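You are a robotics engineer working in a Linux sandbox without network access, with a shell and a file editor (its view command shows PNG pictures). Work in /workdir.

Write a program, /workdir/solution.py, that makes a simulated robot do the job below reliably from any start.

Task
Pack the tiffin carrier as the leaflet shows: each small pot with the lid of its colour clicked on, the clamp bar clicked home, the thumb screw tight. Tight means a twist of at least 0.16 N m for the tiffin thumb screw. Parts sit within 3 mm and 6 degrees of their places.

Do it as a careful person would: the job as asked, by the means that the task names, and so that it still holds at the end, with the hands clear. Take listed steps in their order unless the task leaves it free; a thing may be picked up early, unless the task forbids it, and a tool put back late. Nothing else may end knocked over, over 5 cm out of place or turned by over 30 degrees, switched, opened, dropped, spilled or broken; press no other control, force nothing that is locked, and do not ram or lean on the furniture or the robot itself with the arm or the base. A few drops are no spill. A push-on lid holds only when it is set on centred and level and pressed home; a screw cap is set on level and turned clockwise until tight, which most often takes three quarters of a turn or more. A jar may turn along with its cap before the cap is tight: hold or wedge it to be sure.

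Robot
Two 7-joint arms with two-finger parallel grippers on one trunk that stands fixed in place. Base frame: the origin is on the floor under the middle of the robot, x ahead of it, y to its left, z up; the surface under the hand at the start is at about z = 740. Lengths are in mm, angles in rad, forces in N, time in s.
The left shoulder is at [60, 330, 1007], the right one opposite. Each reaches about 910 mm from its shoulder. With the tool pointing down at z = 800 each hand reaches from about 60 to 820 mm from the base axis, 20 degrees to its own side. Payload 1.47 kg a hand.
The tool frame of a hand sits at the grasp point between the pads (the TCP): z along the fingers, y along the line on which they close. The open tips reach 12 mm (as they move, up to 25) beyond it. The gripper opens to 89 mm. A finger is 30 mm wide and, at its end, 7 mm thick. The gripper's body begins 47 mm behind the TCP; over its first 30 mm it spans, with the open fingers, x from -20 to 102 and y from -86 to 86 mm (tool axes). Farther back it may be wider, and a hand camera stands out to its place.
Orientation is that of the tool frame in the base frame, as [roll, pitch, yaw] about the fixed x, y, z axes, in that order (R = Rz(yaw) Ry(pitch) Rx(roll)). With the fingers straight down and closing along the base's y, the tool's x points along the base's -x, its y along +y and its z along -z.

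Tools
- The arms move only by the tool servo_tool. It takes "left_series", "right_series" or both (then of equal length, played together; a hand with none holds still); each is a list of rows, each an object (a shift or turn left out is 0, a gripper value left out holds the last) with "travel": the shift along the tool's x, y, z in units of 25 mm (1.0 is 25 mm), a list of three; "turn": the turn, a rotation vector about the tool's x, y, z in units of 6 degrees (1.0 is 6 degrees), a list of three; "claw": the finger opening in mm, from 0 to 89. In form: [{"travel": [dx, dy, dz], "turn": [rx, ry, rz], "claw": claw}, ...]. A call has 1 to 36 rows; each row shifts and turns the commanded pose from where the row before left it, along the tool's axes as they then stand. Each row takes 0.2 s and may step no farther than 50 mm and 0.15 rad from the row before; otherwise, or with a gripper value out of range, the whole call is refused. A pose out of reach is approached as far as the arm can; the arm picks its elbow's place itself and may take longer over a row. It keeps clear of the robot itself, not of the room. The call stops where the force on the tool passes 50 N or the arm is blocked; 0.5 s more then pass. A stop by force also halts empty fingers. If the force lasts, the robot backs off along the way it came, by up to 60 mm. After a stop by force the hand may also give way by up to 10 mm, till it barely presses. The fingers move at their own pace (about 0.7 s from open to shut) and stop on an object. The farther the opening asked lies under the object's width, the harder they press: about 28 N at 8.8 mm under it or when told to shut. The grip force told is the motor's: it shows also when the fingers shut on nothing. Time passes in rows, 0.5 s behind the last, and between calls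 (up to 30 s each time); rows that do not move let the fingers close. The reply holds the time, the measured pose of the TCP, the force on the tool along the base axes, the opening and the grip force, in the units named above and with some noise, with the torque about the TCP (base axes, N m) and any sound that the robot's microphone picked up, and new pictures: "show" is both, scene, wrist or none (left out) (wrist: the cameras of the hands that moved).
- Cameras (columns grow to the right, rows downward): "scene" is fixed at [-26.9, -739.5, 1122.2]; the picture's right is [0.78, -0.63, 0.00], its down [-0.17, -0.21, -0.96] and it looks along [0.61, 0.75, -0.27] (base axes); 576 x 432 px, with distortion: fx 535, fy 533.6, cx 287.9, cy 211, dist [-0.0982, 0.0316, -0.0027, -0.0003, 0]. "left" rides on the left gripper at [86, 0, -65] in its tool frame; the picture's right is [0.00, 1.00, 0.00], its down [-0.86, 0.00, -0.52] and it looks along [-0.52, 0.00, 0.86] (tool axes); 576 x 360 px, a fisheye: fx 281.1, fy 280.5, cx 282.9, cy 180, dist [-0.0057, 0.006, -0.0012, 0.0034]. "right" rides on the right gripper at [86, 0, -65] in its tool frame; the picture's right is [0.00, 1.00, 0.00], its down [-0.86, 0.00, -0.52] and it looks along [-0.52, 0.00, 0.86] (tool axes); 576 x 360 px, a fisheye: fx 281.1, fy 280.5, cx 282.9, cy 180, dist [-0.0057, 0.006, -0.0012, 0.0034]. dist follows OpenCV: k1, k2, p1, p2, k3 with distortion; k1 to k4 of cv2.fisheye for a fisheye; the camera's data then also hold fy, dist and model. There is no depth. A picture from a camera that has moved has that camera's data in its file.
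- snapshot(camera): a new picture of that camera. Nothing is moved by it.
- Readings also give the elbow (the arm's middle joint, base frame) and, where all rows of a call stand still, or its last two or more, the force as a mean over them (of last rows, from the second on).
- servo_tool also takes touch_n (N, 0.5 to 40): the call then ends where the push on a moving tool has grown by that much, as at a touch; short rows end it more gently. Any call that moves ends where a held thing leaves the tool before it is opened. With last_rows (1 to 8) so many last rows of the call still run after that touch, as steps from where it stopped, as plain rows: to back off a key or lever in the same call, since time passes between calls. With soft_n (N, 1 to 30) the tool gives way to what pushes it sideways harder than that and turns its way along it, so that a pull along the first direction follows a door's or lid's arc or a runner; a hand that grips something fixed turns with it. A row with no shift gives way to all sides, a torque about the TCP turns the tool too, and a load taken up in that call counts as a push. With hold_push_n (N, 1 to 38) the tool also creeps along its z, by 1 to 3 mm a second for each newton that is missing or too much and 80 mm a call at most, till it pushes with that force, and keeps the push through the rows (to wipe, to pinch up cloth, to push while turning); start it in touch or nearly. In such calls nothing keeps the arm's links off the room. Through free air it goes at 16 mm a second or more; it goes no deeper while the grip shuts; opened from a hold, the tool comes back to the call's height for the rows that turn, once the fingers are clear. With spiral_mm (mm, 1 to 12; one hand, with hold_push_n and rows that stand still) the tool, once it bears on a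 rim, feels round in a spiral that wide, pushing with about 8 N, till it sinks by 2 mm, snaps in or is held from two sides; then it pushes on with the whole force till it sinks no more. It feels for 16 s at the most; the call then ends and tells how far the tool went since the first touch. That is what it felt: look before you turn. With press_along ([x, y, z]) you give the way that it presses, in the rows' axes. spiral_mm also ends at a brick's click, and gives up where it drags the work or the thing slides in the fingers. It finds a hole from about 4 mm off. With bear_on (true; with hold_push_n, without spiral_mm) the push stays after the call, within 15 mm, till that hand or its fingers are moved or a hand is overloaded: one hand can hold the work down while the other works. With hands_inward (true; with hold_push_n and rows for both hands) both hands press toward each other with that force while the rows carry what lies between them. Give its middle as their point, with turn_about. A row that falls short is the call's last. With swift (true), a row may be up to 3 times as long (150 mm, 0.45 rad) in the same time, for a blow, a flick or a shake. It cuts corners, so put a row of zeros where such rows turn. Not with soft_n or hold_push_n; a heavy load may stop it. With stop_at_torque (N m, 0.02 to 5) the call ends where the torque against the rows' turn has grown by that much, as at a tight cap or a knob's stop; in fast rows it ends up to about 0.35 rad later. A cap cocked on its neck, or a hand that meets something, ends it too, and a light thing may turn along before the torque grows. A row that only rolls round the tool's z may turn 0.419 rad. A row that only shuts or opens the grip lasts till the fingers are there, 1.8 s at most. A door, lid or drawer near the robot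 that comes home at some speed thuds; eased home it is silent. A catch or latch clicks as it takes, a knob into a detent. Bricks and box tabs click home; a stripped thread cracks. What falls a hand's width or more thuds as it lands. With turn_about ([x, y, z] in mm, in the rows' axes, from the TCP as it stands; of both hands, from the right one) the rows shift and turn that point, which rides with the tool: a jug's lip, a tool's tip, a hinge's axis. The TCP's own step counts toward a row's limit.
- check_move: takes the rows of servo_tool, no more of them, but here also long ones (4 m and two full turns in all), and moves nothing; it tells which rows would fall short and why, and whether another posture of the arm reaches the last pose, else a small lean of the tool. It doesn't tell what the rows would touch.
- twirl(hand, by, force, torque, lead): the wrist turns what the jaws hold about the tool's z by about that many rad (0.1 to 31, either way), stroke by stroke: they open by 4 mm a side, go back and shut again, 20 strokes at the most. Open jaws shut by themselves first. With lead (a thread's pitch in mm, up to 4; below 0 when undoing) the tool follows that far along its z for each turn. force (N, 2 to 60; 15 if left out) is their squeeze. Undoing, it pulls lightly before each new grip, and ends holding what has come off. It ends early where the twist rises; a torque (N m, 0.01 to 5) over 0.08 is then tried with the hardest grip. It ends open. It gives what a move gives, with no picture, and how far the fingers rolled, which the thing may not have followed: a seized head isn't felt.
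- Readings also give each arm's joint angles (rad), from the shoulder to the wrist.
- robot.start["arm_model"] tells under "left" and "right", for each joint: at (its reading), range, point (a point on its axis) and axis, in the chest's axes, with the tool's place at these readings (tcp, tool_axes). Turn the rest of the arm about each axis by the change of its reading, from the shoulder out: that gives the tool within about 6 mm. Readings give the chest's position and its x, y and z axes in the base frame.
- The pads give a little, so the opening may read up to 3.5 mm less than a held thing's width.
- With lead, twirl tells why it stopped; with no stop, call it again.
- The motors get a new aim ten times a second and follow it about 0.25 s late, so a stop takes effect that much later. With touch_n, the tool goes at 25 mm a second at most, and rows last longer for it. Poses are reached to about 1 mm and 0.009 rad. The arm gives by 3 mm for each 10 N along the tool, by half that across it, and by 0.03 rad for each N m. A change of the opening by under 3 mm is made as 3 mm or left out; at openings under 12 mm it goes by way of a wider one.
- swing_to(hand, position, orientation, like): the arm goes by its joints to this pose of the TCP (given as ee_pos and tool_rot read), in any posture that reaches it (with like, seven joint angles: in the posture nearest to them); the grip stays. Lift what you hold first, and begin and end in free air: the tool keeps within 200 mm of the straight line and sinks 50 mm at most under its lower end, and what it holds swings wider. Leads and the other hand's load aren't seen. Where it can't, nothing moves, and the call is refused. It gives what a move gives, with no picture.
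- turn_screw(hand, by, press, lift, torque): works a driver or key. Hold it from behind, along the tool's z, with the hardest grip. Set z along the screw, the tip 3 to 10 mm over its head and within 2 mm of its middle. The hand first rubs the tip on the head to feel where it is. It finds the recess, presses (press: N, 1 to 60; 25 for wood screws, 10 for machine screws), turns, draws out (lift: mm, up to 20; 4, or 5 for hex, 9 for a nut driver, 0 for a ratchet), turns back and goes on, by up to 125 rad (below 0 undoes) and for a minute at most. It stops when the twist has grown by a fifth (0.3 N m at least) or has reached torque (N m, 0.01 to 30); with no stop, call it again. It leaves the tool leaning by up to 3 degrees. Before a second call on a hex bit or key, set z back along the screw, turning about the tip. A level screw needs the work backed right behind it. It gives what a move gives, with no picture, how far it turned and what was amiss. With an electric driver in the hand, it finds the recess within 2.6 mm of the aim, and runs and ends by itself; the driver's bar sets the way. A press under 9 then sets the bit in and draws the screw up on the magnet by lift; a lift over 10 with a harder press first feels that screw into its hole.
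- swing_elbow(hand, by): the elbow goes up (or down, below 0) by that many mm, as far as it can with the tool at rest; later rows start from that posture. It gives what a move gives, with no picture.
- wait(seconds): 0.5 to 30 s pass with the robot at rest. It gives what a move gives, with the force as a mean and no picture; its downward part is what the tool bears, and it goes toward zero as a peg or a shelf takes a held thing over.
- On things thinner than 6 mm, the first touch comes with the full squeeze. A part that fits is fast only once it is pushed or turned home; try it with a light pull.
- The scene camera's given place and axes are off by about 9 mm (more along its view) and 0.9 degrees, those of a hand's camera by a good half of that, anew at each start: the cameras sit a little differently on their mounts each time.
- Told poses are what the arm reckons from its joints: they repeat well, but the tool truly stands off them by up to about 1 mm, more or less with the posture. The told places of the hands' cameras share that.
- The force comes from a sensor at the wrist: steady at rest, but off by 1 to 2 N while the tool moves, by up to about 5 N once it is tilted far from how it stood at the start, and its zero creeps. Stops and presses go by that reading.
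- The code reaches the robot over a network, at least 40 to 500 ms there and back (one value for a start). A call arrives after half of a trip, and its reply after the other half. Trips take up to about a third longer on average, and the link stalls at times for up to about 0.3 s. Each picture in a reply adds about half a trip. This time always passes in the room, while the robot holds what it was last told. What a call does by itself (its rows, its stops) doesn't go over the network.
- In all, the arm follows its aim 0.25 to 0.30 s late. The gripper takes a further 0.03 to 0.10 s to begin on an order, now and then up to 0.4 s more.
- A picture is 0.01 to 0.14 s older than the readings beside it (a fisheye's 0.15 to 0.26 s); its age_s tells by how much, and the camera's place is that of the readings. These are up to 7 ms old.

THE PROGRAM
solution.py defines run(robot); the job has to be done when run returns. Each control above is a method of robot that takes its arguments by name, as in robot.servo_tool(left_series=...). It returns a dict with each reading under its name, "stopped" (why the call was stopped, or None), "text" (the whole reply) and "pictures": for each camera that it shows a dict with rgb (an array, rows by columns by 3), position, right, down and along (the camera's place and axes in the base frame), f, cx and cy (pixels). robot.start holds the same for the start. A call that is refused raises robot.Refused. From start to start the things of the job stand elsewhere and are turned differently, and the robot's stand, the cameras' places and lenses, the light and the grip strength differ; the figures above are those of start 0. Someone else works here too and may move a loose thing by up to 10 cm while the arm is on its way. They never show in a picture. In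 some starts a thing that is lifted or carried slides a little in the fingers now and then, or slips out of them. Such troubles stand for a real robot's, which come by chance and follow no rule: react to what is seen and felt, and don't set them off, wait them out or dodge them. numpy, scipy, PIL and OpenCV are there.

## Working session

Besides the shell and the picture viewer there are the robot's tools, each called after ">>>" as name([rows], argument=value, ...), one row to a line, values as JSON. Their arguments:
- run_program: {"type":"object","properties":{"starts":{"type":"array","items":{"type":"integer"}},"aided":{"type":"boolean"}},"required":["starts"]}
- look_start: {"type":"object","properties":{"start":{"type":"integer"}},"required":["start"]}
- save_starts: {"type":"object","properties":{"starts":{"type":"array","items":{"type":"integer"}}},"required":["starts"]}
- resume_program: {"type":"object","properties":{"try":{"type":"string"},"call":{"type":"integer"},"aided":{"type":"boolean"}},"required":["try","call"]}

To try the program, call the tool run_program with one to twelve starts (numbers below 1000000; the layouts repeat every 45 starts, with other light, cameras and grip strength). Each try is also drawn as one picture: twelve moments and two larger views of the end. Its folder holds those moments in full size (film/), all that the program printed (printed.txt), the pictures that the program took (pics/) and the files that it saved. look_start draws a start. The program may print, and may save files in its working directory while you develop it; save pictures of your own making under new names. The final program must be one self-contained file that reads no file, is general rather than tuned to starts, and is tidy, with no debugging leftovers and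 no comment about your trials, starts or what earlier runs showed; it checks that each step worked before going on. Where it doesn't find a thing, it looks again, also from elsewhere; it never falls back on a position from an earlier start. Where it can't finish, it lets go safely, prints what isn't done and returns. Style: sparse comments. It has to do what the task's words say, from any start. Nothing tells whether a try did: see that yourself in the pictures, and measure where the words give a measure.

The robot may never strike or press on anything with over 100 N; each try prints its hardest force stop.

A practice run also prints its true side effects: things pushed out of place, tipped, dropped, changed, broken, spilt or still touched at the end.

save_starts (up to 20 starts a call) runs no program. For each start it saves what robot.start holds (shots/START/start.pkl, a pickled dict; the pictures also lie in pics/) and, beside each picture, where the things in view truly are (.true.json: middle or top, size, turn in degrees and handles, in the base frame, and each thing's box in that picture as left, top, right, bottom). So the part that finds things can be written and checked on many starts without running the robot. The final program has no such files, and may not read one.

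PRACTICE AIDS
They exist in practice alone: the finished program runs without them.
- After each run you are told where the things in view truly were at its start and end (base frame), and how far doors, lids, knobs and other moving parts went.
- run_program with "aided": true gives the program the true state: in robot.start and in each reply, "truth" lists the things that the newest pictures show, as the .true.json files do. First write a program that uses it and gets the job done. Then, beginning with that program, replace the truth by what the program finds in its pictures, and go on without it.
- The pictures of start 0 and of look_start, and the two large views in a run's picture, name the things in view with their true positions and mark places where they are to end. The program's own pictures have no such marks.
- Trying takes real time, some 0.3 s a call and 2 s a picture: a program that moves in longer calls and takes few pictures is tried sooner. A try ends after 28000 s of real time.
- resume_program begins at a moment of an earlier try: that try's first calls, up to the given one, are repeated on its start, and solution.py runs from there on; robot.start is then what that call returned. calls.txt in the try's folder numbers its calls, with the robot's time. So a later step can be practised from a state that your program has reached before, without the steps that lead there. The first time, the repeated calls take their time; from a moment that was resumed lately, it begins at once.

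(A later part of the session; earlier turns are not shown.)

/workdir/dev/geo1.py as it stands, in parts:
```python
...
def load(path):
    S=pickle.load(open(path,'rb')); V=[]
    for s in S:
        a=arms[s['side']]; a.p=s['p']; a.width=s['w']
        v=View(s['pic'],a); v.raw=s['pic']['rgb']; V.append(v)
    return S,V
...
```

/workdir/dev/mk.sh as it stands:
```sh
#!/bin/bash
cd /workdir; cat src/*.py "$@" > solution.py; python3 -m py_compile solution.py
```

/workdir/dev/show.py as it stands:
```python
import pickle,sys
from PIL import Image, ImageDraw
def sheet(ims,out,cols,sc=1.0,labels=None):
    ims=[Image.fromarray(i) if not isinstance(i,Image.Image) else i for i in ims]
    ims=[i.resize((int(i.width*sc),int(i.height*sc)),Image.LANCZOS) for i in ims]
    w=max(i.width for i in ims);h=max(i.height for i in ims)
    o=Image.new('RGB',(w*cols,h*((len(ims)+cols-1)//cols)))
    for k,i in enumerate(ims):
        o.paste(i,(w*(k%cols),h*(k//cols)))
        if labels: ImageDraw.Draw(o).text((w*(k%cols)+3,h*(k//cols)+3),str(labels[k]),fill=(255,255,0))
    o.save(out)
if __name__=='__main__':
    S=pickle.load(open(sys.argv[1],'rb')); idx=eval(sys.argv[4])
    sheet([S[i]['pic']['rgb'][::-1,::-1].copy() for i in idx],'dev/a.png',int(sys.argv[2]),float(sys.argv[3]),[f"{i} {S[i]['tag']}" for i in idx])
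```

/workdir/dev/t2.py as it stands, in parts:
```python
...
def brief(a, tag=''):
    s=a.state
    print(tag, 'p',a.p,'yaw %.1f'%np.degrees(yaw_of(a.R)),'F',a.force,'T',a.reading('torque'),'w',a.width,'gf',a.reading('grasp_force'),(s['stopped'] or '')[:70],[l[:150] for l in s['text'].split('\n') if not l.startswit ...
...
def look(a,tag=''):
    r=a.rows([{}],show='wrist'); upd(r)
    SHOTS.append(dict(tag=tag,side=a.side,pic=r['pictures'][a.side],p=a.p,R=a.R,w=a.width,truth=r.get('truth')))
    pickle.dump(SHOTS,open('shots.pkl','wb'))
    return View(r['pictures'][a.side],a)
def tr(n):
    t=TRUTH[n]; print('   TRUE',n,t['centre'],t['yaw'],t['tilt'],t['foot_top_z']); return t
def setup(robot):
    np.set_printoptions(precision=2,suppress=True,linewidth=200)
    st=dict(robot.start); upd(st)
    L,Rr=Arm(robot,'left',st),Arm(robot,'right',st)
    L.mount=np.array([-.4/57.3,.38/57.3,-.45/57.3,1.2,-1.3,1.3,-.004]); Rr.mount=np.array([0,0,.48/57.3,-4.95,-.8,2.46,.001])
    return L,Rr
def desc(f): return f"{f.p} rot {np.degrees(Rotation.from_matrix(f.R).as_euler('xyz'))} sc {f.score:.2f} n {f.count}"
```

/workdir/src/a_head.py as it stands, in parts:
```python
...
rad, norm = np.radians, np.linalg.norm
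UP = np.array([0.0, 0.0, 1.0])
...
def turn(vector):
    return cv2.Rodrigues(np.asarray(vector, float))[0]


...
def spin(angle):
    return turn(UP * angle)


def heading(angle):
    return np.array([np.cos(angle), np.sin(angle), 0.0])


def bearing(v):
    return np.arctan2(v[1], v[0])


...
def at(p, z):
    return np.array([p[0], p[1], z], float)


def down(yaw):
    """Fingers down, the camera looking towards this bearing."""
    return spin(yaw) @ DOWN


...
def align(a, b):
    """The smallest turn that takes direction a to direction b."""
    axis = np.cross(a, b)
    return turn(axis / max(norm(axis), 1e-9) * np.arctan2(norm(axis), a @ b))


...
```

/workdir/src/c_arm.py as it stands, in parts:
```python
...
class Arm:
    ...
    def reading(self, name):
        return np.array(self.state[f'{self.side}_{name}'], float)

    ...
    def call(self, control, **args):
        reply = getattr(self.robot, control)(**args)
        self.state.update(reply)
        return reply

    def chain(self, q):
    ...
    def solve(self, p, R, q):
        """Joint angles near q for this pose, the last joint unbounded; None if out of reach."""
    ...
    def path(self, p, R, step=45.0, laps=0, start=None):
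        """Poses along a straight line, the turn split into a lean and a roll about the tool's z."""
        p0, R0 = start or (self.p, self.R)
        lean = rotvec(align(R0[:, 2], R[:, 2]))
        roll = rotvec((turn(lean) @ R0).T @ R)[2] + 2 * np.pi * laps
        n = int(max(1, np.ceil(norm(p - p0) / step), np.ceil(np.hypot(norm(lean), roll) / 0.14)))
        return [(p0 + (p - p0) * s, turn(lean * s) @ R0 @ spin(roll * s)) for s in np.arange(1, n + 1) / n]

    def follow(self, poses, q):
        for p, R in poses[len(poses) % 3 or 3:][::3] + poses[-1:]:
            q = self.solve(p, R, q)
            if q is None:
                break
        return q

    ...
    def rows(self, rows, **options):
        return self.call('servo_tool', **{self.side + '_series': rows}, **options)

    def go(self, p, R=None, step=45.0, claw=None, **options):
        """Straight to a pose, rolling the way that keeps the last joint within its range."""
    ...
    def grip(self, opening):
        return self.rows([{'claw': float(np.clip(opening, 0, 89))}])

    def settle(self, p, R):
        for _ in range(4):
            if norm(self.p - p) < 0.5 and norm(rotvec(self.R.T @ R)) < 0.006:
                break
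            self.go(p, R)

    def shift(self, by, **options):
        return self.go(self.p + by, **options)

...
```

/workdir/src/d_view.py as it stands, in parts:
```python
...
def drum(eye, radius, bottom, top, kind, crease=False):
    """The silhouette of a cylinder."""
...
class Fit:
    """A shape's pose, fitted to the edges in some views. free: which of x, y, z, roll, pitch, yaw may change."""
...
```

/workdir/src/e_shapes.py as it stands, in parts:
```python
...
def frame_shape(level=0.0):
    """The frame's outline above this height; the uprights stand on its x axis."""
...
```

View /workdir/dev/a.png

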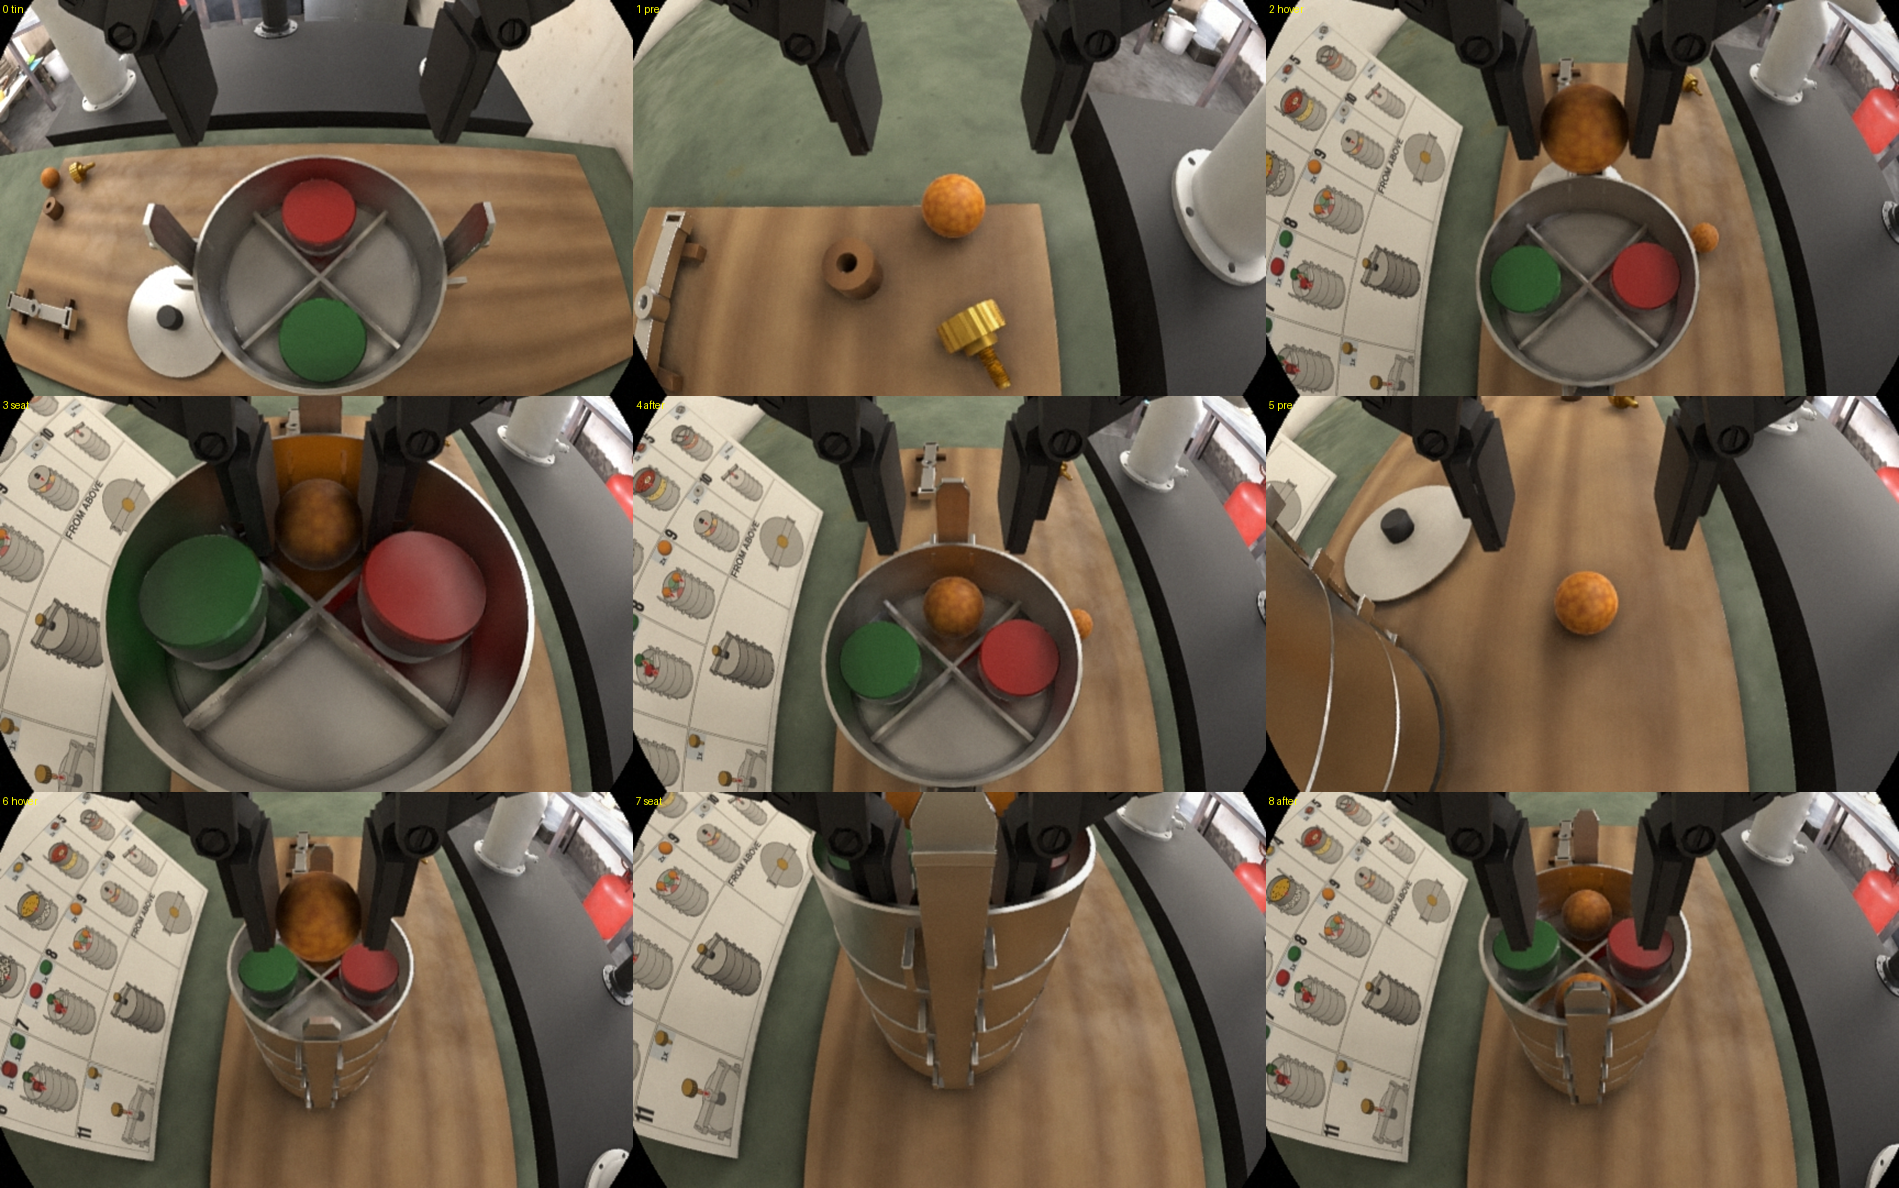

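```bash
cd /workdir; tail -1 runs/011_start1/calls.txt; cat > dev/t8.py <<'E'
def run(robot):
    L,a=setup(robot)
    R=down(rad(-90))
    T=np.array([485.5,92.5,0])
    a.go(at(T,985),down(rad(180)),claw=0); a.go(at(T,945));a.settle(at(T,945),a.R)
    a.go(at(T,925),step=1,touch_n=2); brief(a,'touch')
    for n in (12,16,20,25,30,36):
        r=a.rows([{}]*5,hold_push_n=n); brief(a,f'push {n}')
        if 'snap' in r['text']: break
    a.go(at(T,1000),claw=80)
    F=np.array([451,91.5,752.])
    R=down(rad(180))
    a.go(at(F+[-35,0,0],1000),R); v=look(a,'tin')
    f=Fit([v],tin_shape,at(F,878),spin(rad(90)),'xyc'); print('tin',desc(f)); F=f.p; tr('divided tin')
    c=np.array([463,-56,752.])
    a.go(at(c,1020),R,claw=50); a.go(at(c,870),R)
    v=look(a,'pre'); c=at(tr('tiffin lid')['centre'],752)
    f=Fit([v],lid_shape,c,None,'xy'); print(desc(f))
    a.go(at(f.p,815),R); a.go(at(f.p,752+12.5+24.6),R,step=3,touch_n=4); brief(a,'down')
    a.grip(0); brief(a,'grip')
    hp=a.R.T@(f.p-a.p)
    a.go(at(a.p,1025),step=35); brief(a,'up')
    a.go(at(F,970)-R@hp,R,step=35)
    v=look(a,'hover'); f=Fit([v],lid_shape,a.p+a.R@hp,None,'xyzab'); print('hover',desc(f),a.p+a.R@hp); tr('tiffin lid')
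    hp[:2]=(a.R.T@(f.p-a.p))[:2]
    a.go(at(F,964)-R@hp,R); a.settle(at(F,964)-R@hp,R)
    a.go(at(F,927)-R@hp,R,step=3,touch_n=3); brief(a,'low'); a.settle(at(F,927)-R@hp,R)
    a.go(at(F,910)-R@hp,R,step=.7,touch_n=3); brief(a,'seat'); print('bottom',(a.p+a.R@hp)); tr('tiffin lid')
    for n in (8,15):
        r=a.rows([{}]*5,hold_push_n=n); brief(a,f'push {n}')
    a.grip(35); a.go(at(a.p,1000),step=20); v=look(a,'after'); tr('tiffin lid')
    f=Fit([v],lid_shape,at(F,917),None,'xyzab'); print('after',desc(f))
    RF=spin(rad(-90))
    vs=[v]
    a.go(at(F+[-50,0,0],1000),R,claw=60); vs.append(look(a,'frame'))
    a.go(at(F+[-70,0,0],1010),R,claw=60); vs.append(look(a,'frame'))
    f=Fit(vs,frame_shape(175),at(F,752),RF,'xyc'); print('frame',desc(f)); tr('tiffin frame'); F,RF=f.p,f.R
    c=np.array([485,-255,762.])
    a.go(at(c,1020),R,claw=45); a.go(at(c,870),R)
    v=look(a,'pre'); c=at(tr('tiffin clamp bar')['centre'],762)
    f=Fit([v],bar_shape,c,spin(rad(-90)),'xyc'); print(desc(f))
    R=down(bearing(f.R[:,0]))
    a.go(at(f.p,870),R); v=look(a,'pre'); f=Fit([v],bar_shape,c,spin(rad(-90)),'xyc'); print(desc(f))
    a.go(at(f.p,815),R); a.go(at(f.p,762+3+24.6),R,step=3,touch_n=4); brief(a,'down'); look(a,'down')
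    a.grip(0); brief(a,'grip')
    hp,hR=a.R.T@(f.p-a.p),a.R.T@f.R
    a.go(at(a.p,1025),step=35); brief(a,'up')
    R=RF@hR.T
    a.go(at(F,968)-R@hp,R,step=35)
    v=look(a,'hover'); f=Fit([v],bar_shape,a.p+a.R@hp,a.R@hR,'xyzabc'); print('hover',desc(f),a.p+a.R@hp); tr('tiffin clamp bar')
    f=Fit([v],bar_shape,a.p+a.R@hp,a.R@hR,'xyc'); print('hover',desc(f),a.p+a.R@hp)
    hp,hR=a.R.T@(f.p-a.p),a.R.T@f.R; R=RF@hR.T
    a.go(at(F,964)-R@hp,R); a.settle(at(F,964)-R@hp,R)
    a.go(at(F,925)-R@hp,R,step=.7,touch_n=3); brief(a,'touch'); print('bottom',(a.p+a.R@hp)); look(a,'touch'); tr('tiffin clamp bar')
    for n in (8,14,20,26):
        r=a.rows([{}]*6,hold_push_n=n); brief(a,f'push {n}'); look(a,'push'); tr('tiffin clamp bar')
        if 'heard' in r['text']: break
E
dev/mk.sh dev/t2.py dev/t8.py
```

```text
297 483.9 s servo_tool
```

>>> resume_program(try="runs/011_start1", call=297, aided=true)

```text
start 1: the program ran to its end; ended at 576 s after 60 calls; force stops 0; side effects: tf bar is still touched; picture: runs/012_start1/film.png
truly, at the start (base frame, mm): rice tin middle [543.0, 249.0, 774.0], turned 177.0 degrees; dal tin middle [512.0, 433.0, 774.0], turned -154.0 degrees; egg curry tin middle [310.0, 513.0, 774.0], turned -103.0 degrees; divided tin middle [320.0, 265.0, 774.0], turned -90.0 degrees; chutney pot middle [267.0, 128.0, 764.0], turned 131.0 degrees; laddoo middle [288.0, -330.0, 768.0], turned 47.0 degrees; pickle pot middle [329.0, -164.0, 764.0], turned -161.0 degrees; laddoo middle [321.0, 9.0, 768.0], turned 168.0 degrees; tiffin lid middle [463.0, -56.0, 765.0], turned 86.0 degrees; chutney pot lid middle [247.0, 6.0, 758.0], turned 12.0 degrees; pickle pot lid middle [417.0, -276.0, 758.0], turned -28.0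 degrees; tiffin clamp bar middle [485.0, -255.0, 770.0], turned -90.0 degrees; tiffin thumb screw middle [273.0, -255.0, 767.0], turned 116.0 degrees; tiffin frame middle [450.0, 90.0, 856.0], turned -90.0 degrees; tiffin parts board middle [400.0, 90.0, 757.0], turned -90.0 degrees; tiffin leaflet middle [737.0, 22.0, 873.0], turned -89.0 degrees
truly, at the end (base frame, mm): rice tin middle [452.0, 92.0, 780.0], turned 90.0 degrees; dal tin middle [452.0, 92.0, 820.0], turned 90.0 degrees; egg curry tin middle [452.0, 92.0, 860.0], turned 90.0 degrees; divided tin middle [453.0, 92.0, 900.0], turned -90.0 degrees; chutney pot middle [487.0, 88.0, 895.0], turned 132.0 degrees; laddoo middle [452.0, 59.0, 899.0], turned 46.0 degrees; laddoo middle [453.0, 127.0, 899.0], turned 169.0 degrees; tiffin lid middle [452.0, 92.0, 931.0], turned 86.0 degrees; chutney pot lid middle [487.0, 88.0, 904.0], turned 15.0 degrees; pickle pot lid middle [420.0, 91.0, 904.0], turned -25.0 degrees; tiffin clamp bar middle [451.0, 91.0, 957.0], turned -90.0 degrees; tiffin thumb screw middle [275.0, -254.0, 767.0], turned 26.0 degrees; tiffin frame middle [451.0, 91.0, 856.0], turned -90.0 degrees; tiffin parts board middle [400.0, 90.0, 757.0], turned -90.0 degrees; tiffin leaflet middle [737.0, 22.0, 873.0], turned -89.0 degrees
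 27.8  []
hover [451.16  92.45 970.03] rot [-0.12  0.22 -0.  ] sc 0.81 n 163 [451.59  92.93 969.7 ]
   TRUE tiffin lid [452.0, 92.0, 983.0] 86.0 0 [969.0, 996.0]
low p [452.8  92.  965.6] yaw -180.0 F [ 0.5 -0.6 -1.4] T [0.08 0.09 0.01] w 24.0 gf 27.9  []
seat p [452.5  92.3 956. ] yaw -180.0 F [ 0.6 -0.6 -0.3] T [0.16 0.02 0.  ] w 24.0 gf 28.4 stopped in row 17 (right hand): the force on the tool changed by as mu []
bottom [451.8   92.12 918.2 ]
   TRUE tiffin lid [452.0, 92.0, 983.0] 86.0 0 [969.0, 996.0]
push 8 p [452.6  92.4 955.9] yaw -180.0 F [-0.6 -1.5  7.4] T [-0.02  0.16  0.01] w 24.0 gf 28.0  []
push 15 p [452.6  92.6 955.8] yaw -179.9 F [-3.1 -4.2 14.4] T [-0.08  0.21  0.02] w 24.0 gf 27.7  []
   TRUE tiffin lid [452.0, 92.0, 931.0] 86.0 0 [918.0, 944.0]
after [452.54  92.15 918.37] rot [0.38 0.7  0.01] sc 0.72 n 208
frame [450.71  90.55 752.  ] rot [  0.     0.   -90.23] sc 0.69 n 216
   TRUE tiffin frame [451.0, 91.0, 856.0] -90.0 0 [752.0, 961.0]
   TRUE tiffin clamp bar [485.0, -255.0, 770.0] -90.0 0 [762.0, 778.0]
[ 485.05 -254.76  762.  ] rot [  0.     0.   -89.87] sc 0.89 n 324
[ 485.56 -254.87  762.  ] rot [  0.    0.  -90.2] sc 0.87 n 324
down p [ 485.5 -254.2  789.1] yaw -89.7 F [ 0.5 -0.3 -0.5] T [0.02 0.08 0.  ] w 44.8 gf 0.2  []
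grip p [ 485.4 -254.1  789.2] yaw -89.7 F [ 0.8 -0.3 -0.6] T [0.02 0.08 0.01] w 21.9 gf 28.4  []
up p [ 485.7 -253.4 1024.8] yaw -89.7 F [ 0.5 -0.4 -1.8] T [0.06 0.1  0.01] w 21.9 gf 27.5  []
hover [451.77  90.89 967.35] rot [ -0.71   0.19 -90.12] sc 0.78 n 308 [452.16  90.35 966.4 ]
   TRUE tiffin clamp bar [452.0, 91.0, 974.0] -90.0 0 [966.0, 982.0]
hover [452.    90.45 966.4 ] rot [  0.    -0.17 -90.33] sc 0.61 n 309 [452.16  90.35 966.4 ]
touch p [450.8  91.2 977.5] yaw -89.8 F [ 0.8 -0.6 -0.1] T [0.14 0.11 0.01] w 21.9 gf 27.5 stopped in row 24 (right hand): the force on the tool changed by as mu []
bottom [450.74  90.51 950.3 ]
   TRUE tiffin clamp bar [451.0, 91.0, 958.0] -90.0 0 [950.0, 966.0]
push 8 p [451.1  91.6 977.3] yaw -89.8 F [ 0.  -1.   6.3] T [0.02 0.22 0.01] w 21.9 gf 27.9  []
   TRUE tiffin clamp bar [451.0, 91.0, 958.0] -90.0 0 [950.0, 966.0]
push 14 p [451.3  91.7 977.2] yaw -89.8 F [-2.2 -3.4 12.9] T [-0.01  0.25  0.01] w 21.9 gf 27.4  []
   TRUE tiffin clamp bar [451.0, 91.0, 958.0] -90.0 0 [950.0, 966.0]
push 20 p [451.1  91.9 974.6] yaw -89.8 F [-3.9 -5.3 17.3] T [-0.02  0.31  0.01] w 21.9 gf 28.4  ['heard: snap']
   TRUE tiffin clamp bar [451.0, 91.0, 957.0] -90.0 0 [949.0, 965.0]
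```

```bash
cd /workdir; head -18 runs/012_start1/printed.txt | cut -c1-260; python3 dev/show.py runs/012_start1/shots.pkl 4 .85 "[0,1,2,3,4,5,7,8,9,10,12,13]"
```

```text
touch p [485.4  92.7 935.4] yaw -179.8 F [ 0.6 -0.7  0.2] T [0.08 0.1  0.  ] w 0.0 gf 22.2 stopped in row 12 (right hand): the force on the tool changed by as mu []
push 12 p [486.4  93.7 934.5] yaw -179.8 F [-1.9 -2.3 12.2] T [ 0.07  0.18 -0.01] w 0.0 gf 22.2  []
push 16 p [486.5  94.1 934.3] yaw -179.8 F [-3.2 -3.5 16.3] T [ 0.04  0.24 -0.03] w 0.0 gf 21.7  []
push 20 p [486.8  94.9 933.6] yaw -179.8 F [-3.4 -4.  18.4] T [-0.02  0.23  0.  ] w 0.0 gf 22.1  ['heard: snap']
tin [452.04  91.95 878.  ] rot [ 0.   0.  89.6] sc 0.79 n 182
   TRUE divided tin [452.0, 92.0, 900.0] -90.0 0 [878.0, 923.0]
   TRUE tiffin lid [463.0, -56.0, 765.0] 86.0 0 [752.0, 778.0]
[463.3  -55.69 752.  ] rot [0. 0. 0.] sc 0.90 n 235
down p [463.2 -55.5 789.6] yaw -180.4 F [ 0.4 -0.2 -0.5] T [0.05 0.06 0.  ] w 50.5 gf 0.1  []
grip p [463.5 -56.  789.8] yaw -180.4 F [ 0.7 -0.4 -0.6] T [0.05 0.03 0.02] w 24.0 gf 28.2  []
up p [ 464.8  -56.3 1025. ] yaw -180.4 F [ 0.5 -0.3 -1.4] T [ 0.06  0.07 -0.01] w 24.0 gf 27.8  []
hover [451.16  92.45 970.03] rot [-0.12  0.22 -0.  ] sc 0.81 n 163 [451.59  92.93 969.7 ]
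   TRUE tiffin lid [452.0, 92.0, 983.0] 86.0 0 [969.0, 996.0]
low p [452.8  92.  965.6] yaw -180.0 F [ 0.5 -0.6 -1.4] T [0.08 0.09 0.01] w 24.0 gf 27.9  []
seat p [452.5  92.3 956. ] yaw -180.0 F [ 0.6 -0.6 -0.3] T [0.16 0.02 0.  ] w 24.0 gf 28.4 stopped in row 17 (right hand): the force on the tool changed by as mu []
bottom [451.8   92.12 918.2 ]
   TRUE tiffin lid [452.0, 92.0, 983.0] 86.0 0 [969.0, 996.0]
push 8 p [452.6  92.4 955.9] yaw -180.0 F [-0.6 -1.5  7.4] T [-0.02  0.16  0.01] w 24.0 gf 28.0  []
```

View /workdir/dev/a.png

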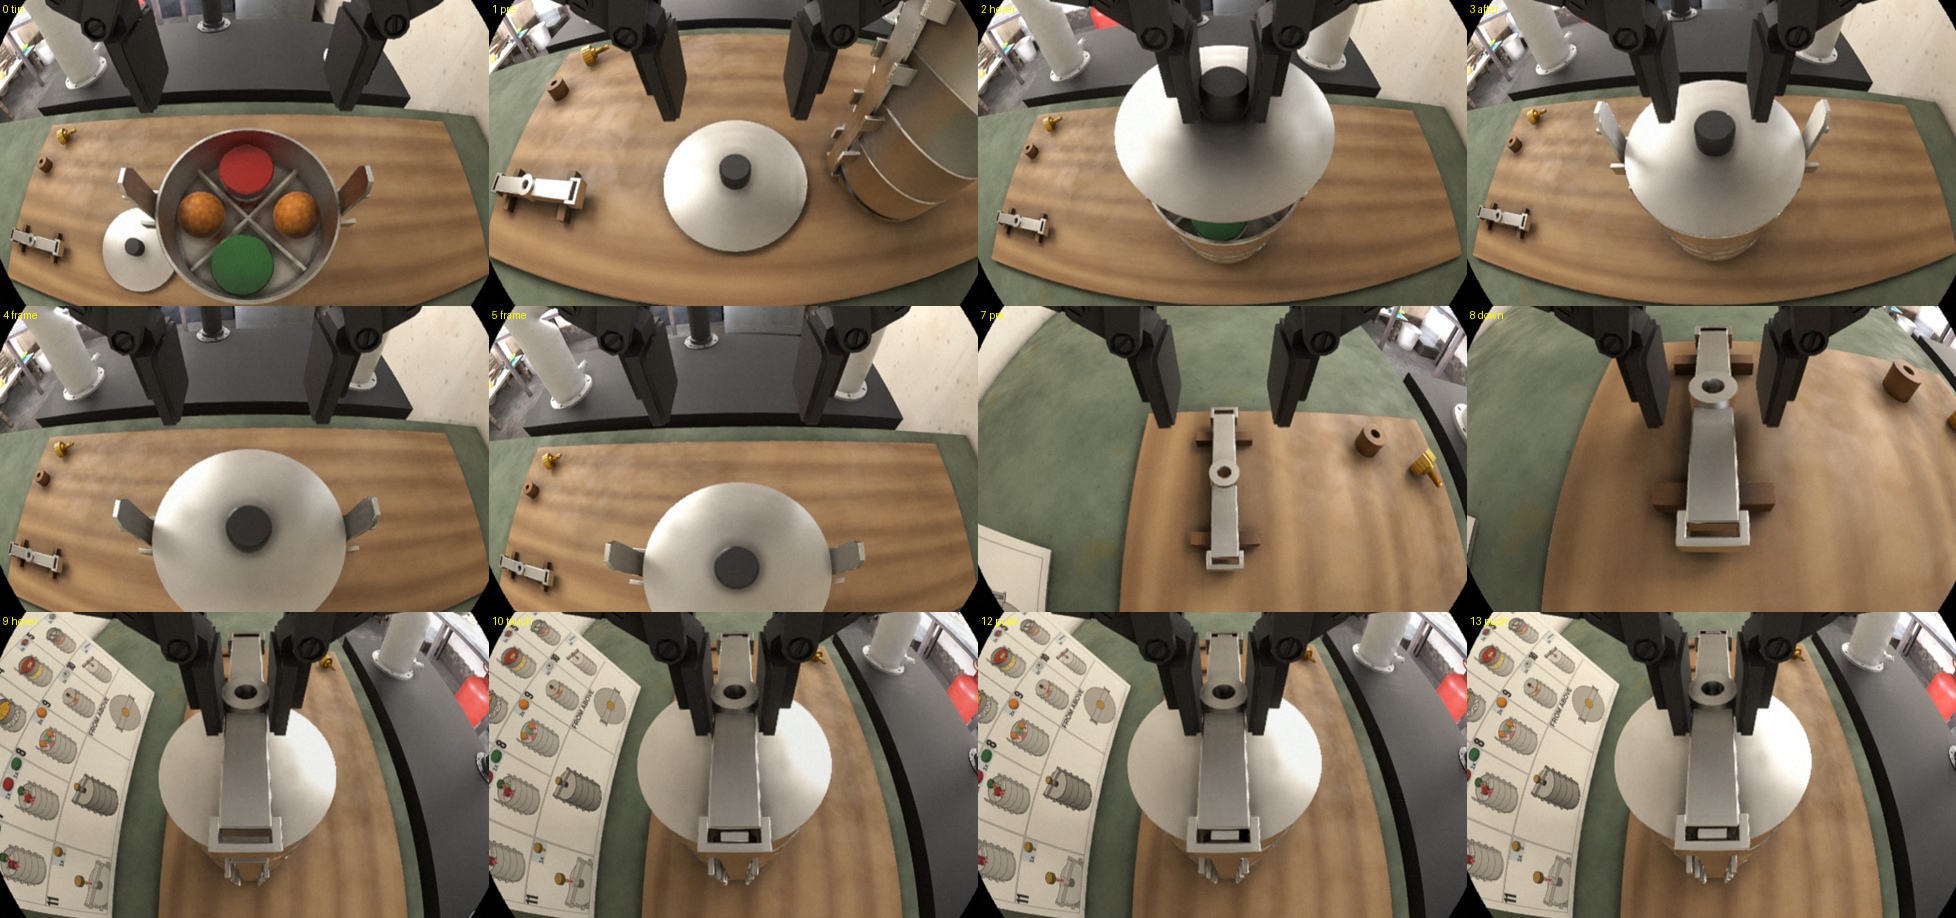

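```bash
cd /workdir; cat > dev/kin.py <<'E'
import pickle,types,sys
exec(open('src/a_head.py').read()); exec(open('src/c_arm.py').read())
np.set_printoptions(precision=2,suppress=True,linewidth=200)
st=pickle.load(open('shots/1/start.pkl','rb')); rob=types.SimpleNamespace(start=st)
L,Rr=Arm(rob,'left',st),Arm(rob,'right',st)
def level(phi,lean=np.pi/2):
    return down(phi+np.pi)@turn([0,lean,0])
if __name__=='__main__':
  print(Rr.limits.T); print(Rr.points, Rr.tcp); print(level(0))
  for F in ([450,-10],[450,140],[600,-10],[600,140]):
    a=Rr; az=bearing(at(F,0)-a.shoulder)
    for d in range(-120,121,30):
        phi=az+rad(d)
        q0=np.array([0.517,0.325,0.396,1.747,-0.141,1.091,0.96]); p0,R0=a.chain(q0)[:2]
        q=a.follow(a.path(at([400,-100],1060),down(phi+np.pi),start=(p0,R0)),q0)
        if q is None: print(F,d,'none0'); continue
        q6=[]
        for p,R in a.path(at(F,1000),level(phi),start=a.chain(q)[:2]):
            q=a.solve(p,R,q)
            if q is None: break
            q6.append(q[5])
        print(F,d,round(np.degrees(phi)),None if q is None else (q,round(min(q6),2),a.chain(q)[2][[3,5]].round().tolist()))
E
python3 dev/kin.py
```

```text
[[-3.05 -2.02 -3.05 -0.05 -3.05 -1.66 -3.05]
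 [ 3.05  2.06  3.05  3.16  3.05  3.11  3.05]]
[[  60.  -330.1 1007. ]
 [  60.  -330.1 1007. ]
 [   5.8 -409.  1283.9]
 [  45.3 -378.5 1300.3]
 [ 316.8 -161.6 1351.2]
 [ 316.8 -161.6 1351.2]
 [ 375.1 -112.8 1254.2]] [ 375.1 -112.8 1104.4]
[[ 0. -0.  1.]
 [-0. -1. -0.]
 [ 1.  0. -0.]]
[450, -10] -120 -81 (array([ 0.98,  1.06,  0.23,  0.92, -1.23,  2.48,  2.24]), np.float64(1.41), [[205.0, -90.0, 1107.0], [351.0, 224.0, 1047.0]])
[450, -10] -90 -51 (array([ 0.79,  0.65,  0.51,  1.69, -1.41,  2.15,  2.41]), np.float64(1.32), [[191.0, -160.0, 1213.0], [254.0, 148.0, 1056.0]])
[450, -10] -60 -21 (array([ 0.21,  0.44,  1.08,  2.26, -1.79,  1.89,  2.44]), np.float64(0.91), [[193.0, -255.0, 1262.0], [202.0, 31.0, 1058.0]])
[450, -10] -30 9 (array([-0.69, -1.58,  1.59,  2.74,  0.02, -0.45,  1.58]), np.float64(-0.45), [[-132.0, -102.0, 1002.0], [219.0, -125.0, 1001.0]])
[450, -10] 0 39 (array([ 1.54,  0.59, -0.93,  2.7 ,  0.01, -1.5 ,  0.46]), np.float64(-1.5), [[108.0, -143.0, 1234.0], [281.0, -193.0, 932.0]])
[450, -10] 30 69 (array([ 0.7 , -0.09, -0.34,  2.61,  2.19,  1.16, -2.67]), np.float64(0.55), [[90.0, -328.0, 1303.0], [331.0, -229.0, 1068.0]])
[450, -10] 60 99 (array([ 0.26,  0.23, -0.08,  2.25,  1.59,  1.58, -2.47]), np.float64(1.14), [[174.0, -305.0, 1281.0], [444.0, -261.0, 1060.0]])
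[450, -10] 90 129 (array([ 0.06,  0.59,  0.16,  1.71,  1.17,  1.88, -2.34]), np.float64(1.37), [[265.0, -310.0, 1221.0], [564.0, -235.0, 1053.0]])
[450, -10] 120 159 (array([ 0.12,  1.06,  0.35,  0.96,  0.87,  2.27, -2.12]), np.float64(1.44), [[335.0, -278.0, 1107.0], [658.0, -158.0, 1039.0]])
[450, 140] -120 -70 None
[450, 140] -90 -40 (array([ 1.07,  0.95,  0.41,  1.17, -1.63,  2.12,  2.15]), np.float64(1.27), [[169.0, -86.0, 1137.0], [219.0, 248.0, 1041.0]])
[450, 140] -60 -10 (array([ 0.62,  0.64,  0.81,  1.89, -1.95,  1.82,  2.3 ]), np.float64(0.87), [[204.0, -181.0, 1221.0], [197.0, 125.0, 1050.0]])
[450, 140] -30 20 (array([-0.82, -1.58,  1.59,  2.36,  0.03, -0.4 ,  1.56]), np.float64(-0.42), [[-101.0, -80.0, 1002.0], [245.0, -17.0, 999.0]])
[450, 140] 0 50 None
[450, 140] 30 80 (array([ 0.56,  0.21,  0.09,  2.24,  2.25,  1.08, -2.64]), np.float64(0.64), [[153.0, -267.0, 1282.0], [372.0, -97.0, 1067.0]])
[450, 140] 60 110 (array([ 0.26,  0.5 ,  0.26,  1.87,  1.58,  1.39, -2.37]), np.float64(1.18), [[235.0, -270.0, 1240.0], [486.0, -110.0, 1054.0]])
[450, 140] 90 140 (array([ 0.22,  0.95,  0.42,  1.2 ,  1.08,  1.76, -2.08]), np.float64(1.39), [[315.0, -252.0, 1138.0], [598.0, -69.0, 1037.0]])
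[450, 140] 120 170 None
[600, -10] -120 -89 None
[600, -10] -90 -59 (array([ 0.85,  0.99,  0.19,  1.06, -1.51,  2.02,  2.09]), np.float64(1.35), [[233.0, -117.0, 1124.0], [417.0, 169.0, 1038.0]])
[600, -10] -60 -29 (array([ 0.54,  0.57,  0.47,  1.82, -1.83,  1.66,  2.31]), np.float64(1.07), [[218.0, -208.0, 1228.0], [357.0, 62.0, 1051.0]])
[600, -10] -30 1 (array([-0.21,  0.45,  1.04,  2.22, -2.41,  1.33,  2.41]), np.float64(0.37), [[218.0, -317.0, 1259.0], [354.0, -64.0, 1057.0]])
[600, -10] 0 31 (array([ 0.61,  0.57, -0.09,  2.26,  0.  , -1.26,  0.05]), np.float64(-1.26), [[228.0, -218.0, 1226.0], [390.0, -139.0, 924.0]])
[600, -10] 30 61 (array([ 0.46,  0.26, -0.16,  2.19,  2.27,  1.11, -2.6 ]), np.float64(0.47), [[175.0, -282.0, 1277.0], [445.0, -206.0, 1065.0]])
[600, -10] 60 91 (array([ 0.1 ,  0.53,  0.06,  1.81,  1.65,  1.45, -2.34]), np.float64(1.05), [[252.0, -308.0, 1234.0], [548.0, -257.0, 1053.0]])
[600, -10] 90 121 (array([-0.01,  1.  ,  0.26,  1.07,  1.19,  1.83, -2.06]), np.float64(1.35), [[334.0, -320.0, 1123.0], [668.0, -257.0, 1035.0]])
[600, -10] 120 151 None
[600, 140] -120 -79 None
[600, 140] -90 -49 None
[600, 140] -60 -19 (array([ 0.78,  0.82,  0.4 ,  1.41, -1.91,  1.59,  2.16]), np.float64(1.02), [[221.0, -141.0, 1171.0], [346.0, 160.0, 1042.0]])
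[600, 140] -30 11 (array([ 0.29,  0.61,  0.71,  1.87, -2.42,  1.2 ,  2.34]), np.float64(0.43), [[241.0, -239.0, 1225.0], [368.0, 39.0, 1053.0]])
[600, 140] 0 41 (array([-0.02,  1.12,  1.1 ,  1.9 , -0.02, -1.07, -0.93]), np.float64(-1.07), [[335.0, -288.0, 1112.0], [374.0, 24.0, 955.0]])
[600, 140] 30 71 (array([ 0.36,  0.51,  0.21,  1.82,  2.21,  0.91, -2.59]), np.float64(0.54), [[231.0, -254.0, 1238.0], [482.0, -80.0, 1065.0]])
[600, 140] 60 101 (array([ 0.16,  0.81,  0.34,  1.4 ,  1.49,  1.25, -2.19]), np.float64(1.1), [[301.0, -272.0, 1173.0], [587.0, -114.0, 1044.0]])
[600, 140] 90 131 None
[600, 140] 120 161 None
```

```bash
cd /workdir; tail -1 runs/012_start1/calls.txt; cat > dev/t9.py <<'E'
def level(phi,lean=np.pi/2):
    return down(phi+np.pi)@turn([0,lean,0])
def run(robot):
    L,a=setup(robot)
    a.grip(32); a.go(at(a.p,1030)); 
    a.go(at(a.p+[0,-40,0],1040),claw=70); v=look(a,'bar'); tr('tiffin clamp bar')
    B=Fit([v],bar_shape,[451,91,949],spin(rad(-90)),'xyc'); print('bar',desc(B))
    c=np.array([275,-254,767.]); h=heading(rad(-64))
    R=down(bearing(-h))
    a.go(at(c,1030),R,claw=50); a.go(at(c,850),R)
    v=look(a,'pre'); t=tr('tiffin thumb screw')
    f=Fit([v],screw_shape,c+h*12,align(UP,h),'xyc'); print(desc(f),np.degrees(bearing(f.R[:,2])))
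    h=f.R[:,2]; R=down(bearing(-h)); g=f.p+h*7
    a.go(at(g,815),R); a.go(at(g,784.6),R,step=3,touch_n=4); brief(a,'down'); look(a,'down')
    a.grip(0); brief(a,'grip')
    hp,hR=a.R.T@(f.p-a.p),a.R.T@f.R
    a.go(at(a.p,1060),step=35); brief(a,'up')
    v=look(a,'up'); f=Fit([v],screw_shape,a.p+a.R@hp,a.R@hR,'xyzabc'); print('up',desc(f),a.R.T@(f.p-a.p),hp,a.R.T@f.R[:,2]); tr('tiffin thumb screw')
    phi=bearing(B.p-a.shoulder)+rad(60)
    a.go([400,-100,1060],down(phi+np.pi)); print(a.q,a.reading('elbow'))
    R=level(phi)
    a.go(at(B.p,1030)-R@hp,R,step=25); brief(a,'level'); print(a.q,a.reading('elbow'))
    a.go(at(B.p,1008)-R@hp,R,step=10); a.settle(at(B.p,1008)-R@hp,R)
    v=look(a,'hover'); f=Fit([v],screw_shape,a.p+a.R@hp,a.R@hR,'xyzabc'); print('hover',desc(f),a.R.T@(f.p-a.p),hp,a.R.T@f.R[:,2]); tr('tiffin thumb screw')
    b=Fit([v],bar_shape,B.p,B.R,'xyc'); print('bar',desc(b))
    a.go(at(B.p,999)-R@hp,R,step=10); a.settle(at(B.p,999)-R@hp,R)
    a.go(at(B.p,972)-R@hp,R,step=.7,touch_n=3); brief(a,'touch'); print('tip',a.p+a.R@hp-31*UP); look(a,'touch'); tr('tiffin thumb screw')
E
dev/mk.sh dev/t2.py dev/t9.py
```

```text
357 576.0 s servo_tool
```

>>> resume_program(try="runs/012_start1", call=357, aided=true)

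```text
start 1: the program ran to its end; ended at 619 s after 26 calls; force stops 0; side effects: tf screw is still touched; picture: runs/013_start1/film.png
truly, at the start (base frame, mm): rice tin middle [543.0, 249.0, 774.0], turned 177.0 degrees; dal tin middle [512.0, 433.0, 774.0], turned -154.0 degrees; egg curry tin middle [310.0, 513.0, 774.0], turned -103.0 degrees; divided tin middle [320.0, 265.0, 774.0], turned -90.0 degrees; chutney pot middle [267.0, 128.0, 764.0], turned 131.0 degrees; laddoo middle [288.0, -330.0, 768.0], turned 47.0 degrees; pickle pot middle [329.0, -164.0, 764.0], turned -161.0 degrees; laddoo middle [321.0, 9.0, 768.0], turned 168.0 degrees; tiffin lid middle [463.0, -56.0, 765.0], turned 86.0 degrees; chutney pot lid middle [247.0, 6.0, 758.0], turned 12.0 degrees; pickle pot lid middle [417.0, -276.0, 758.0], turned -28.0 degrees; tiffin clamp bar middle [485.0, -255.0, 770.0], turned -90.0 degrees; tiffin thumb screw middle [273.0, -255.0, 767.0], turned 116.0 degrees; tiffin frame middle [450.0, 90.0, 856.0], turned -90.0 degrees; tiffin parts board middle [400.0, 90.0, 757.0], turned -90.0 degrees; tiffin leaflet middle [737.0, 22.0, 873.0], turned -89.0 degrees
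truly, at the end (base frame, mm): rice tin middle [452.0, 92.0, 780.0], turned 90.0 degrees; dal tin middle [452.0, 92.0, 820.0], turned 90.0 degrees; egg curry tin middle [452.0, 92.0, 860.0], turned 90.0 degrees; divided tin middle [453.0, 92.0, 900.0], turned -90.0 degrees; chutney pot middle [487.0, 88.0, 895.0], turned 132.0 degrees; laddoo middle [452.0, 59.0, 899.0], turned 46.0 degrees; pickle pot middle [419.0, 91.0, 895.0], turned -162.0 degrees; laddoo middle [453.0, 127.0, 899.0], turned 169.0 degrees; tiffin lid middle [452.0, 92.0, 931.0], turned 86.0 degrees; chutney pot lid middle [487.0, 88.0, 904.0], turned 15.0 degrees; pickle pot lid middle [419.0, 91.0, 904.0], turned -25.0 degrees; tiffin clamp bar middle [451.0, 91.0, 957.0], turned -90.0 degrees; tiffin thumb screw middle [451.0, 91.0, 972.0], turned -81.0 degrees; tiffin frame middle [451.0, 91.0, 856.0], turned -90.0 degrees; tiffin parts board middle [400.0, 90.0, 757.0], turned -90.0 degrees; tiffin leaflet middle [737.0, 22.0, 873.0], turned -89.0 degrees
   TRUE tiffin clamp bar [451.0, 91.0, 957.0] -90.0 0 [949.0, 965.0]
bar [451.4   90.69 949.  ] rot [  0.     0.   -90.18] sc 0.80 n 251
   TRUE tiffin thumb screw [275.0, -254.0, 767.0] 26.0 90 [750.0, 784.0]
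[ 280.49 -264.45  767.  ] rot [90.   26.   26.72] sc 0.58 n 188 -63.28061683317345
down p [ 284.2 -271.   784.6] yaw -243.1 F [ 0.6 -0.2 -0.4] T [0.03 0.1  0.01] w 50.5 gf 0.0  []
grip p [ 284.6 -270.9  783.7] yaw -243.2 F [ 0.7 -0.5 -0.3] T [0.06 0.1  0.01] w 29.7 gf 28.3  []
up p [ 282.4 -271.9 1060. ] yaw -243.2 F [ 0.5 -0.5 -0.9] T [0.07 0.08 0.01] w 29.7 gf 28.2  []
up [ 278.63 -264.12 1042.11] rot [90.56 24.25 26.96] sc 0.96 n 73 [-8.82  0.19 17.78] [-7.64  0.75 16.69] [1.   0.   0.01]
   TRUE tiffin thumb screw [274.0, -255.0, 1043.0] 27.0 90 [1026.0, 1060.0]
[ 1.1  -0.26 -0.44  2.01 -0.11  1.36 -1.18] [  67.1 -366.  1302. ]
level p [ 456.    73.1 1037.4] yaw -73.0 F [ 1.1 -1.2 -0.2] T [-0.07 -0.02  0.15] w 29.7 gf 27.4  []
[ 1.    0.41 -0.75  2.02  1.77  1.76 -2.31] [ 171.9 -222.  1260.8]
hover [ 451.27   92.37 1006.24] rot [  1.18   0.08 168.86] sc 0.91 n 73 [-9.36  0.27 18.28] [-7.64  0.75 16.69] [1.   0.01 0.02]
   TRUE tiffin thumb screw [451.0, 91.0, 996.0] -81.0 0 [977.0, 1015.0]
bar [451.88  90.78 949.  ] rot [  0.    0.  -87.1] sc 0.36 n 170
touch p [455.9  75.1 991. ] yaw -73.1 F [ 1.2 -0.2  0.2] T [-0.07  0.02  0.15] w 29.7 gf 27.9 stopped in row 23 (right hand): the force on the tool changed by as mu []
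tip [451.77  91.27 952.33]
   TRUE tiffin thumb screw [451.0, 91.0, 972.0] -81.0 0 [952.0, 991.0]
```

```bash
cd /workdir; tail -1 runs/013_start1/calls.txt; python3 dev/show.py runs/013_start1/shots.pkl 3 1.1 "[0,1,2,3,4,5]"
```

```text
383 619.1 s servo_tool
```

View /workdir/dev/a.png

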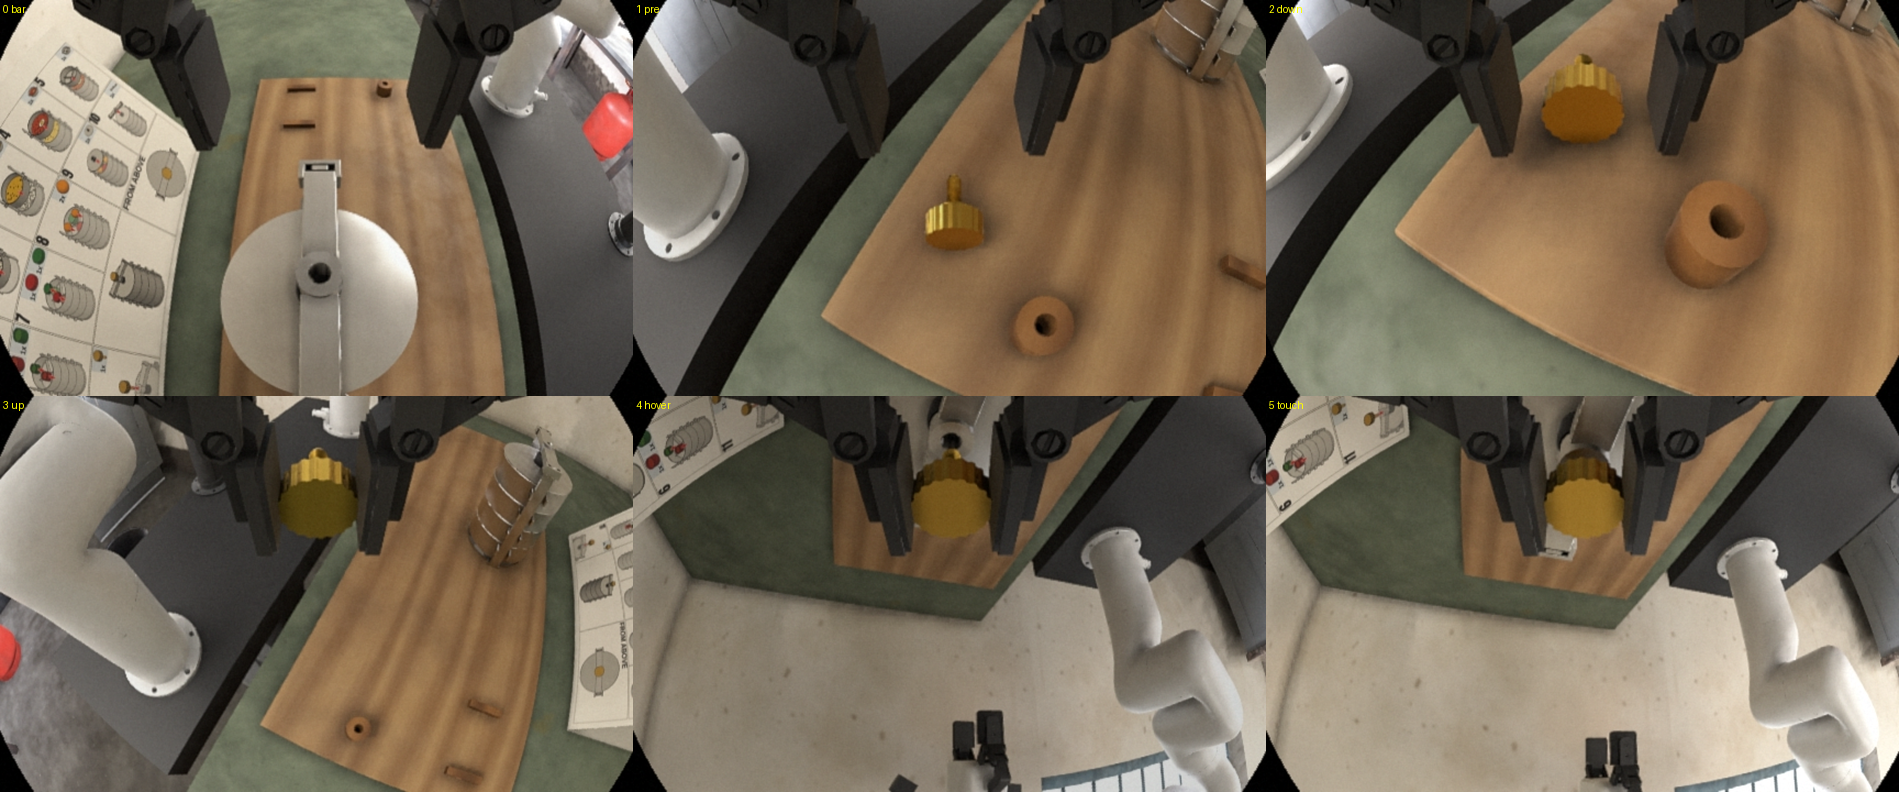

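```bash
cd /workdir; cat > dev/t10.py <<'E'
def level(phi,lean=np.pi/2):
    return down(phi+np.pi)@turn([0,lean,0])
def run(robot):
    L,a=setup(robot)
    a.grip(45); look(a,'let go'); tr('tiffin thumb screw')
    a.shift([0,0,50],step=15)
    phi=bearing(a.R[:,2])
    a.go(at(a.p,1060),down(phi+np.pi)); print(a.q)
    c=np.array([451,91,983.])
    R=down(rad(180))
    a.go(at(c,1050),R,claw=50); v=look(a,'pre'); tr('tiffin thumb screw')
    f=Fit([v],lambda e:drum(e,14.8,-7,7,'hue'),c,None,'xy'); print(desc(f))
    a.go(at(f.p,1020),R); a.settle(at(f.p,1020),R); a.go(at(f.p,1002),R,step=3,touch_n=4); brief(a,'down')
    for k in range(6):
        r=a.call('twirl',hand='right',by=3.14,force=15,torque=0.22,lead=1.25); brief(a,'twirl'); 
        print([l for l in r['text'].split('\n') if not l.startswith(('left_','right_','chest','clock'))], [k for k in r if not k.startswith(('left_','right_'))])
        look(a,'tw'); tr('tiffin thumb screw'); tr('tiffin frame')
        if r['stopped']: break
E
dev/mk.sh dev/t2.py dev/t10.py
```

```text
(no output)
```

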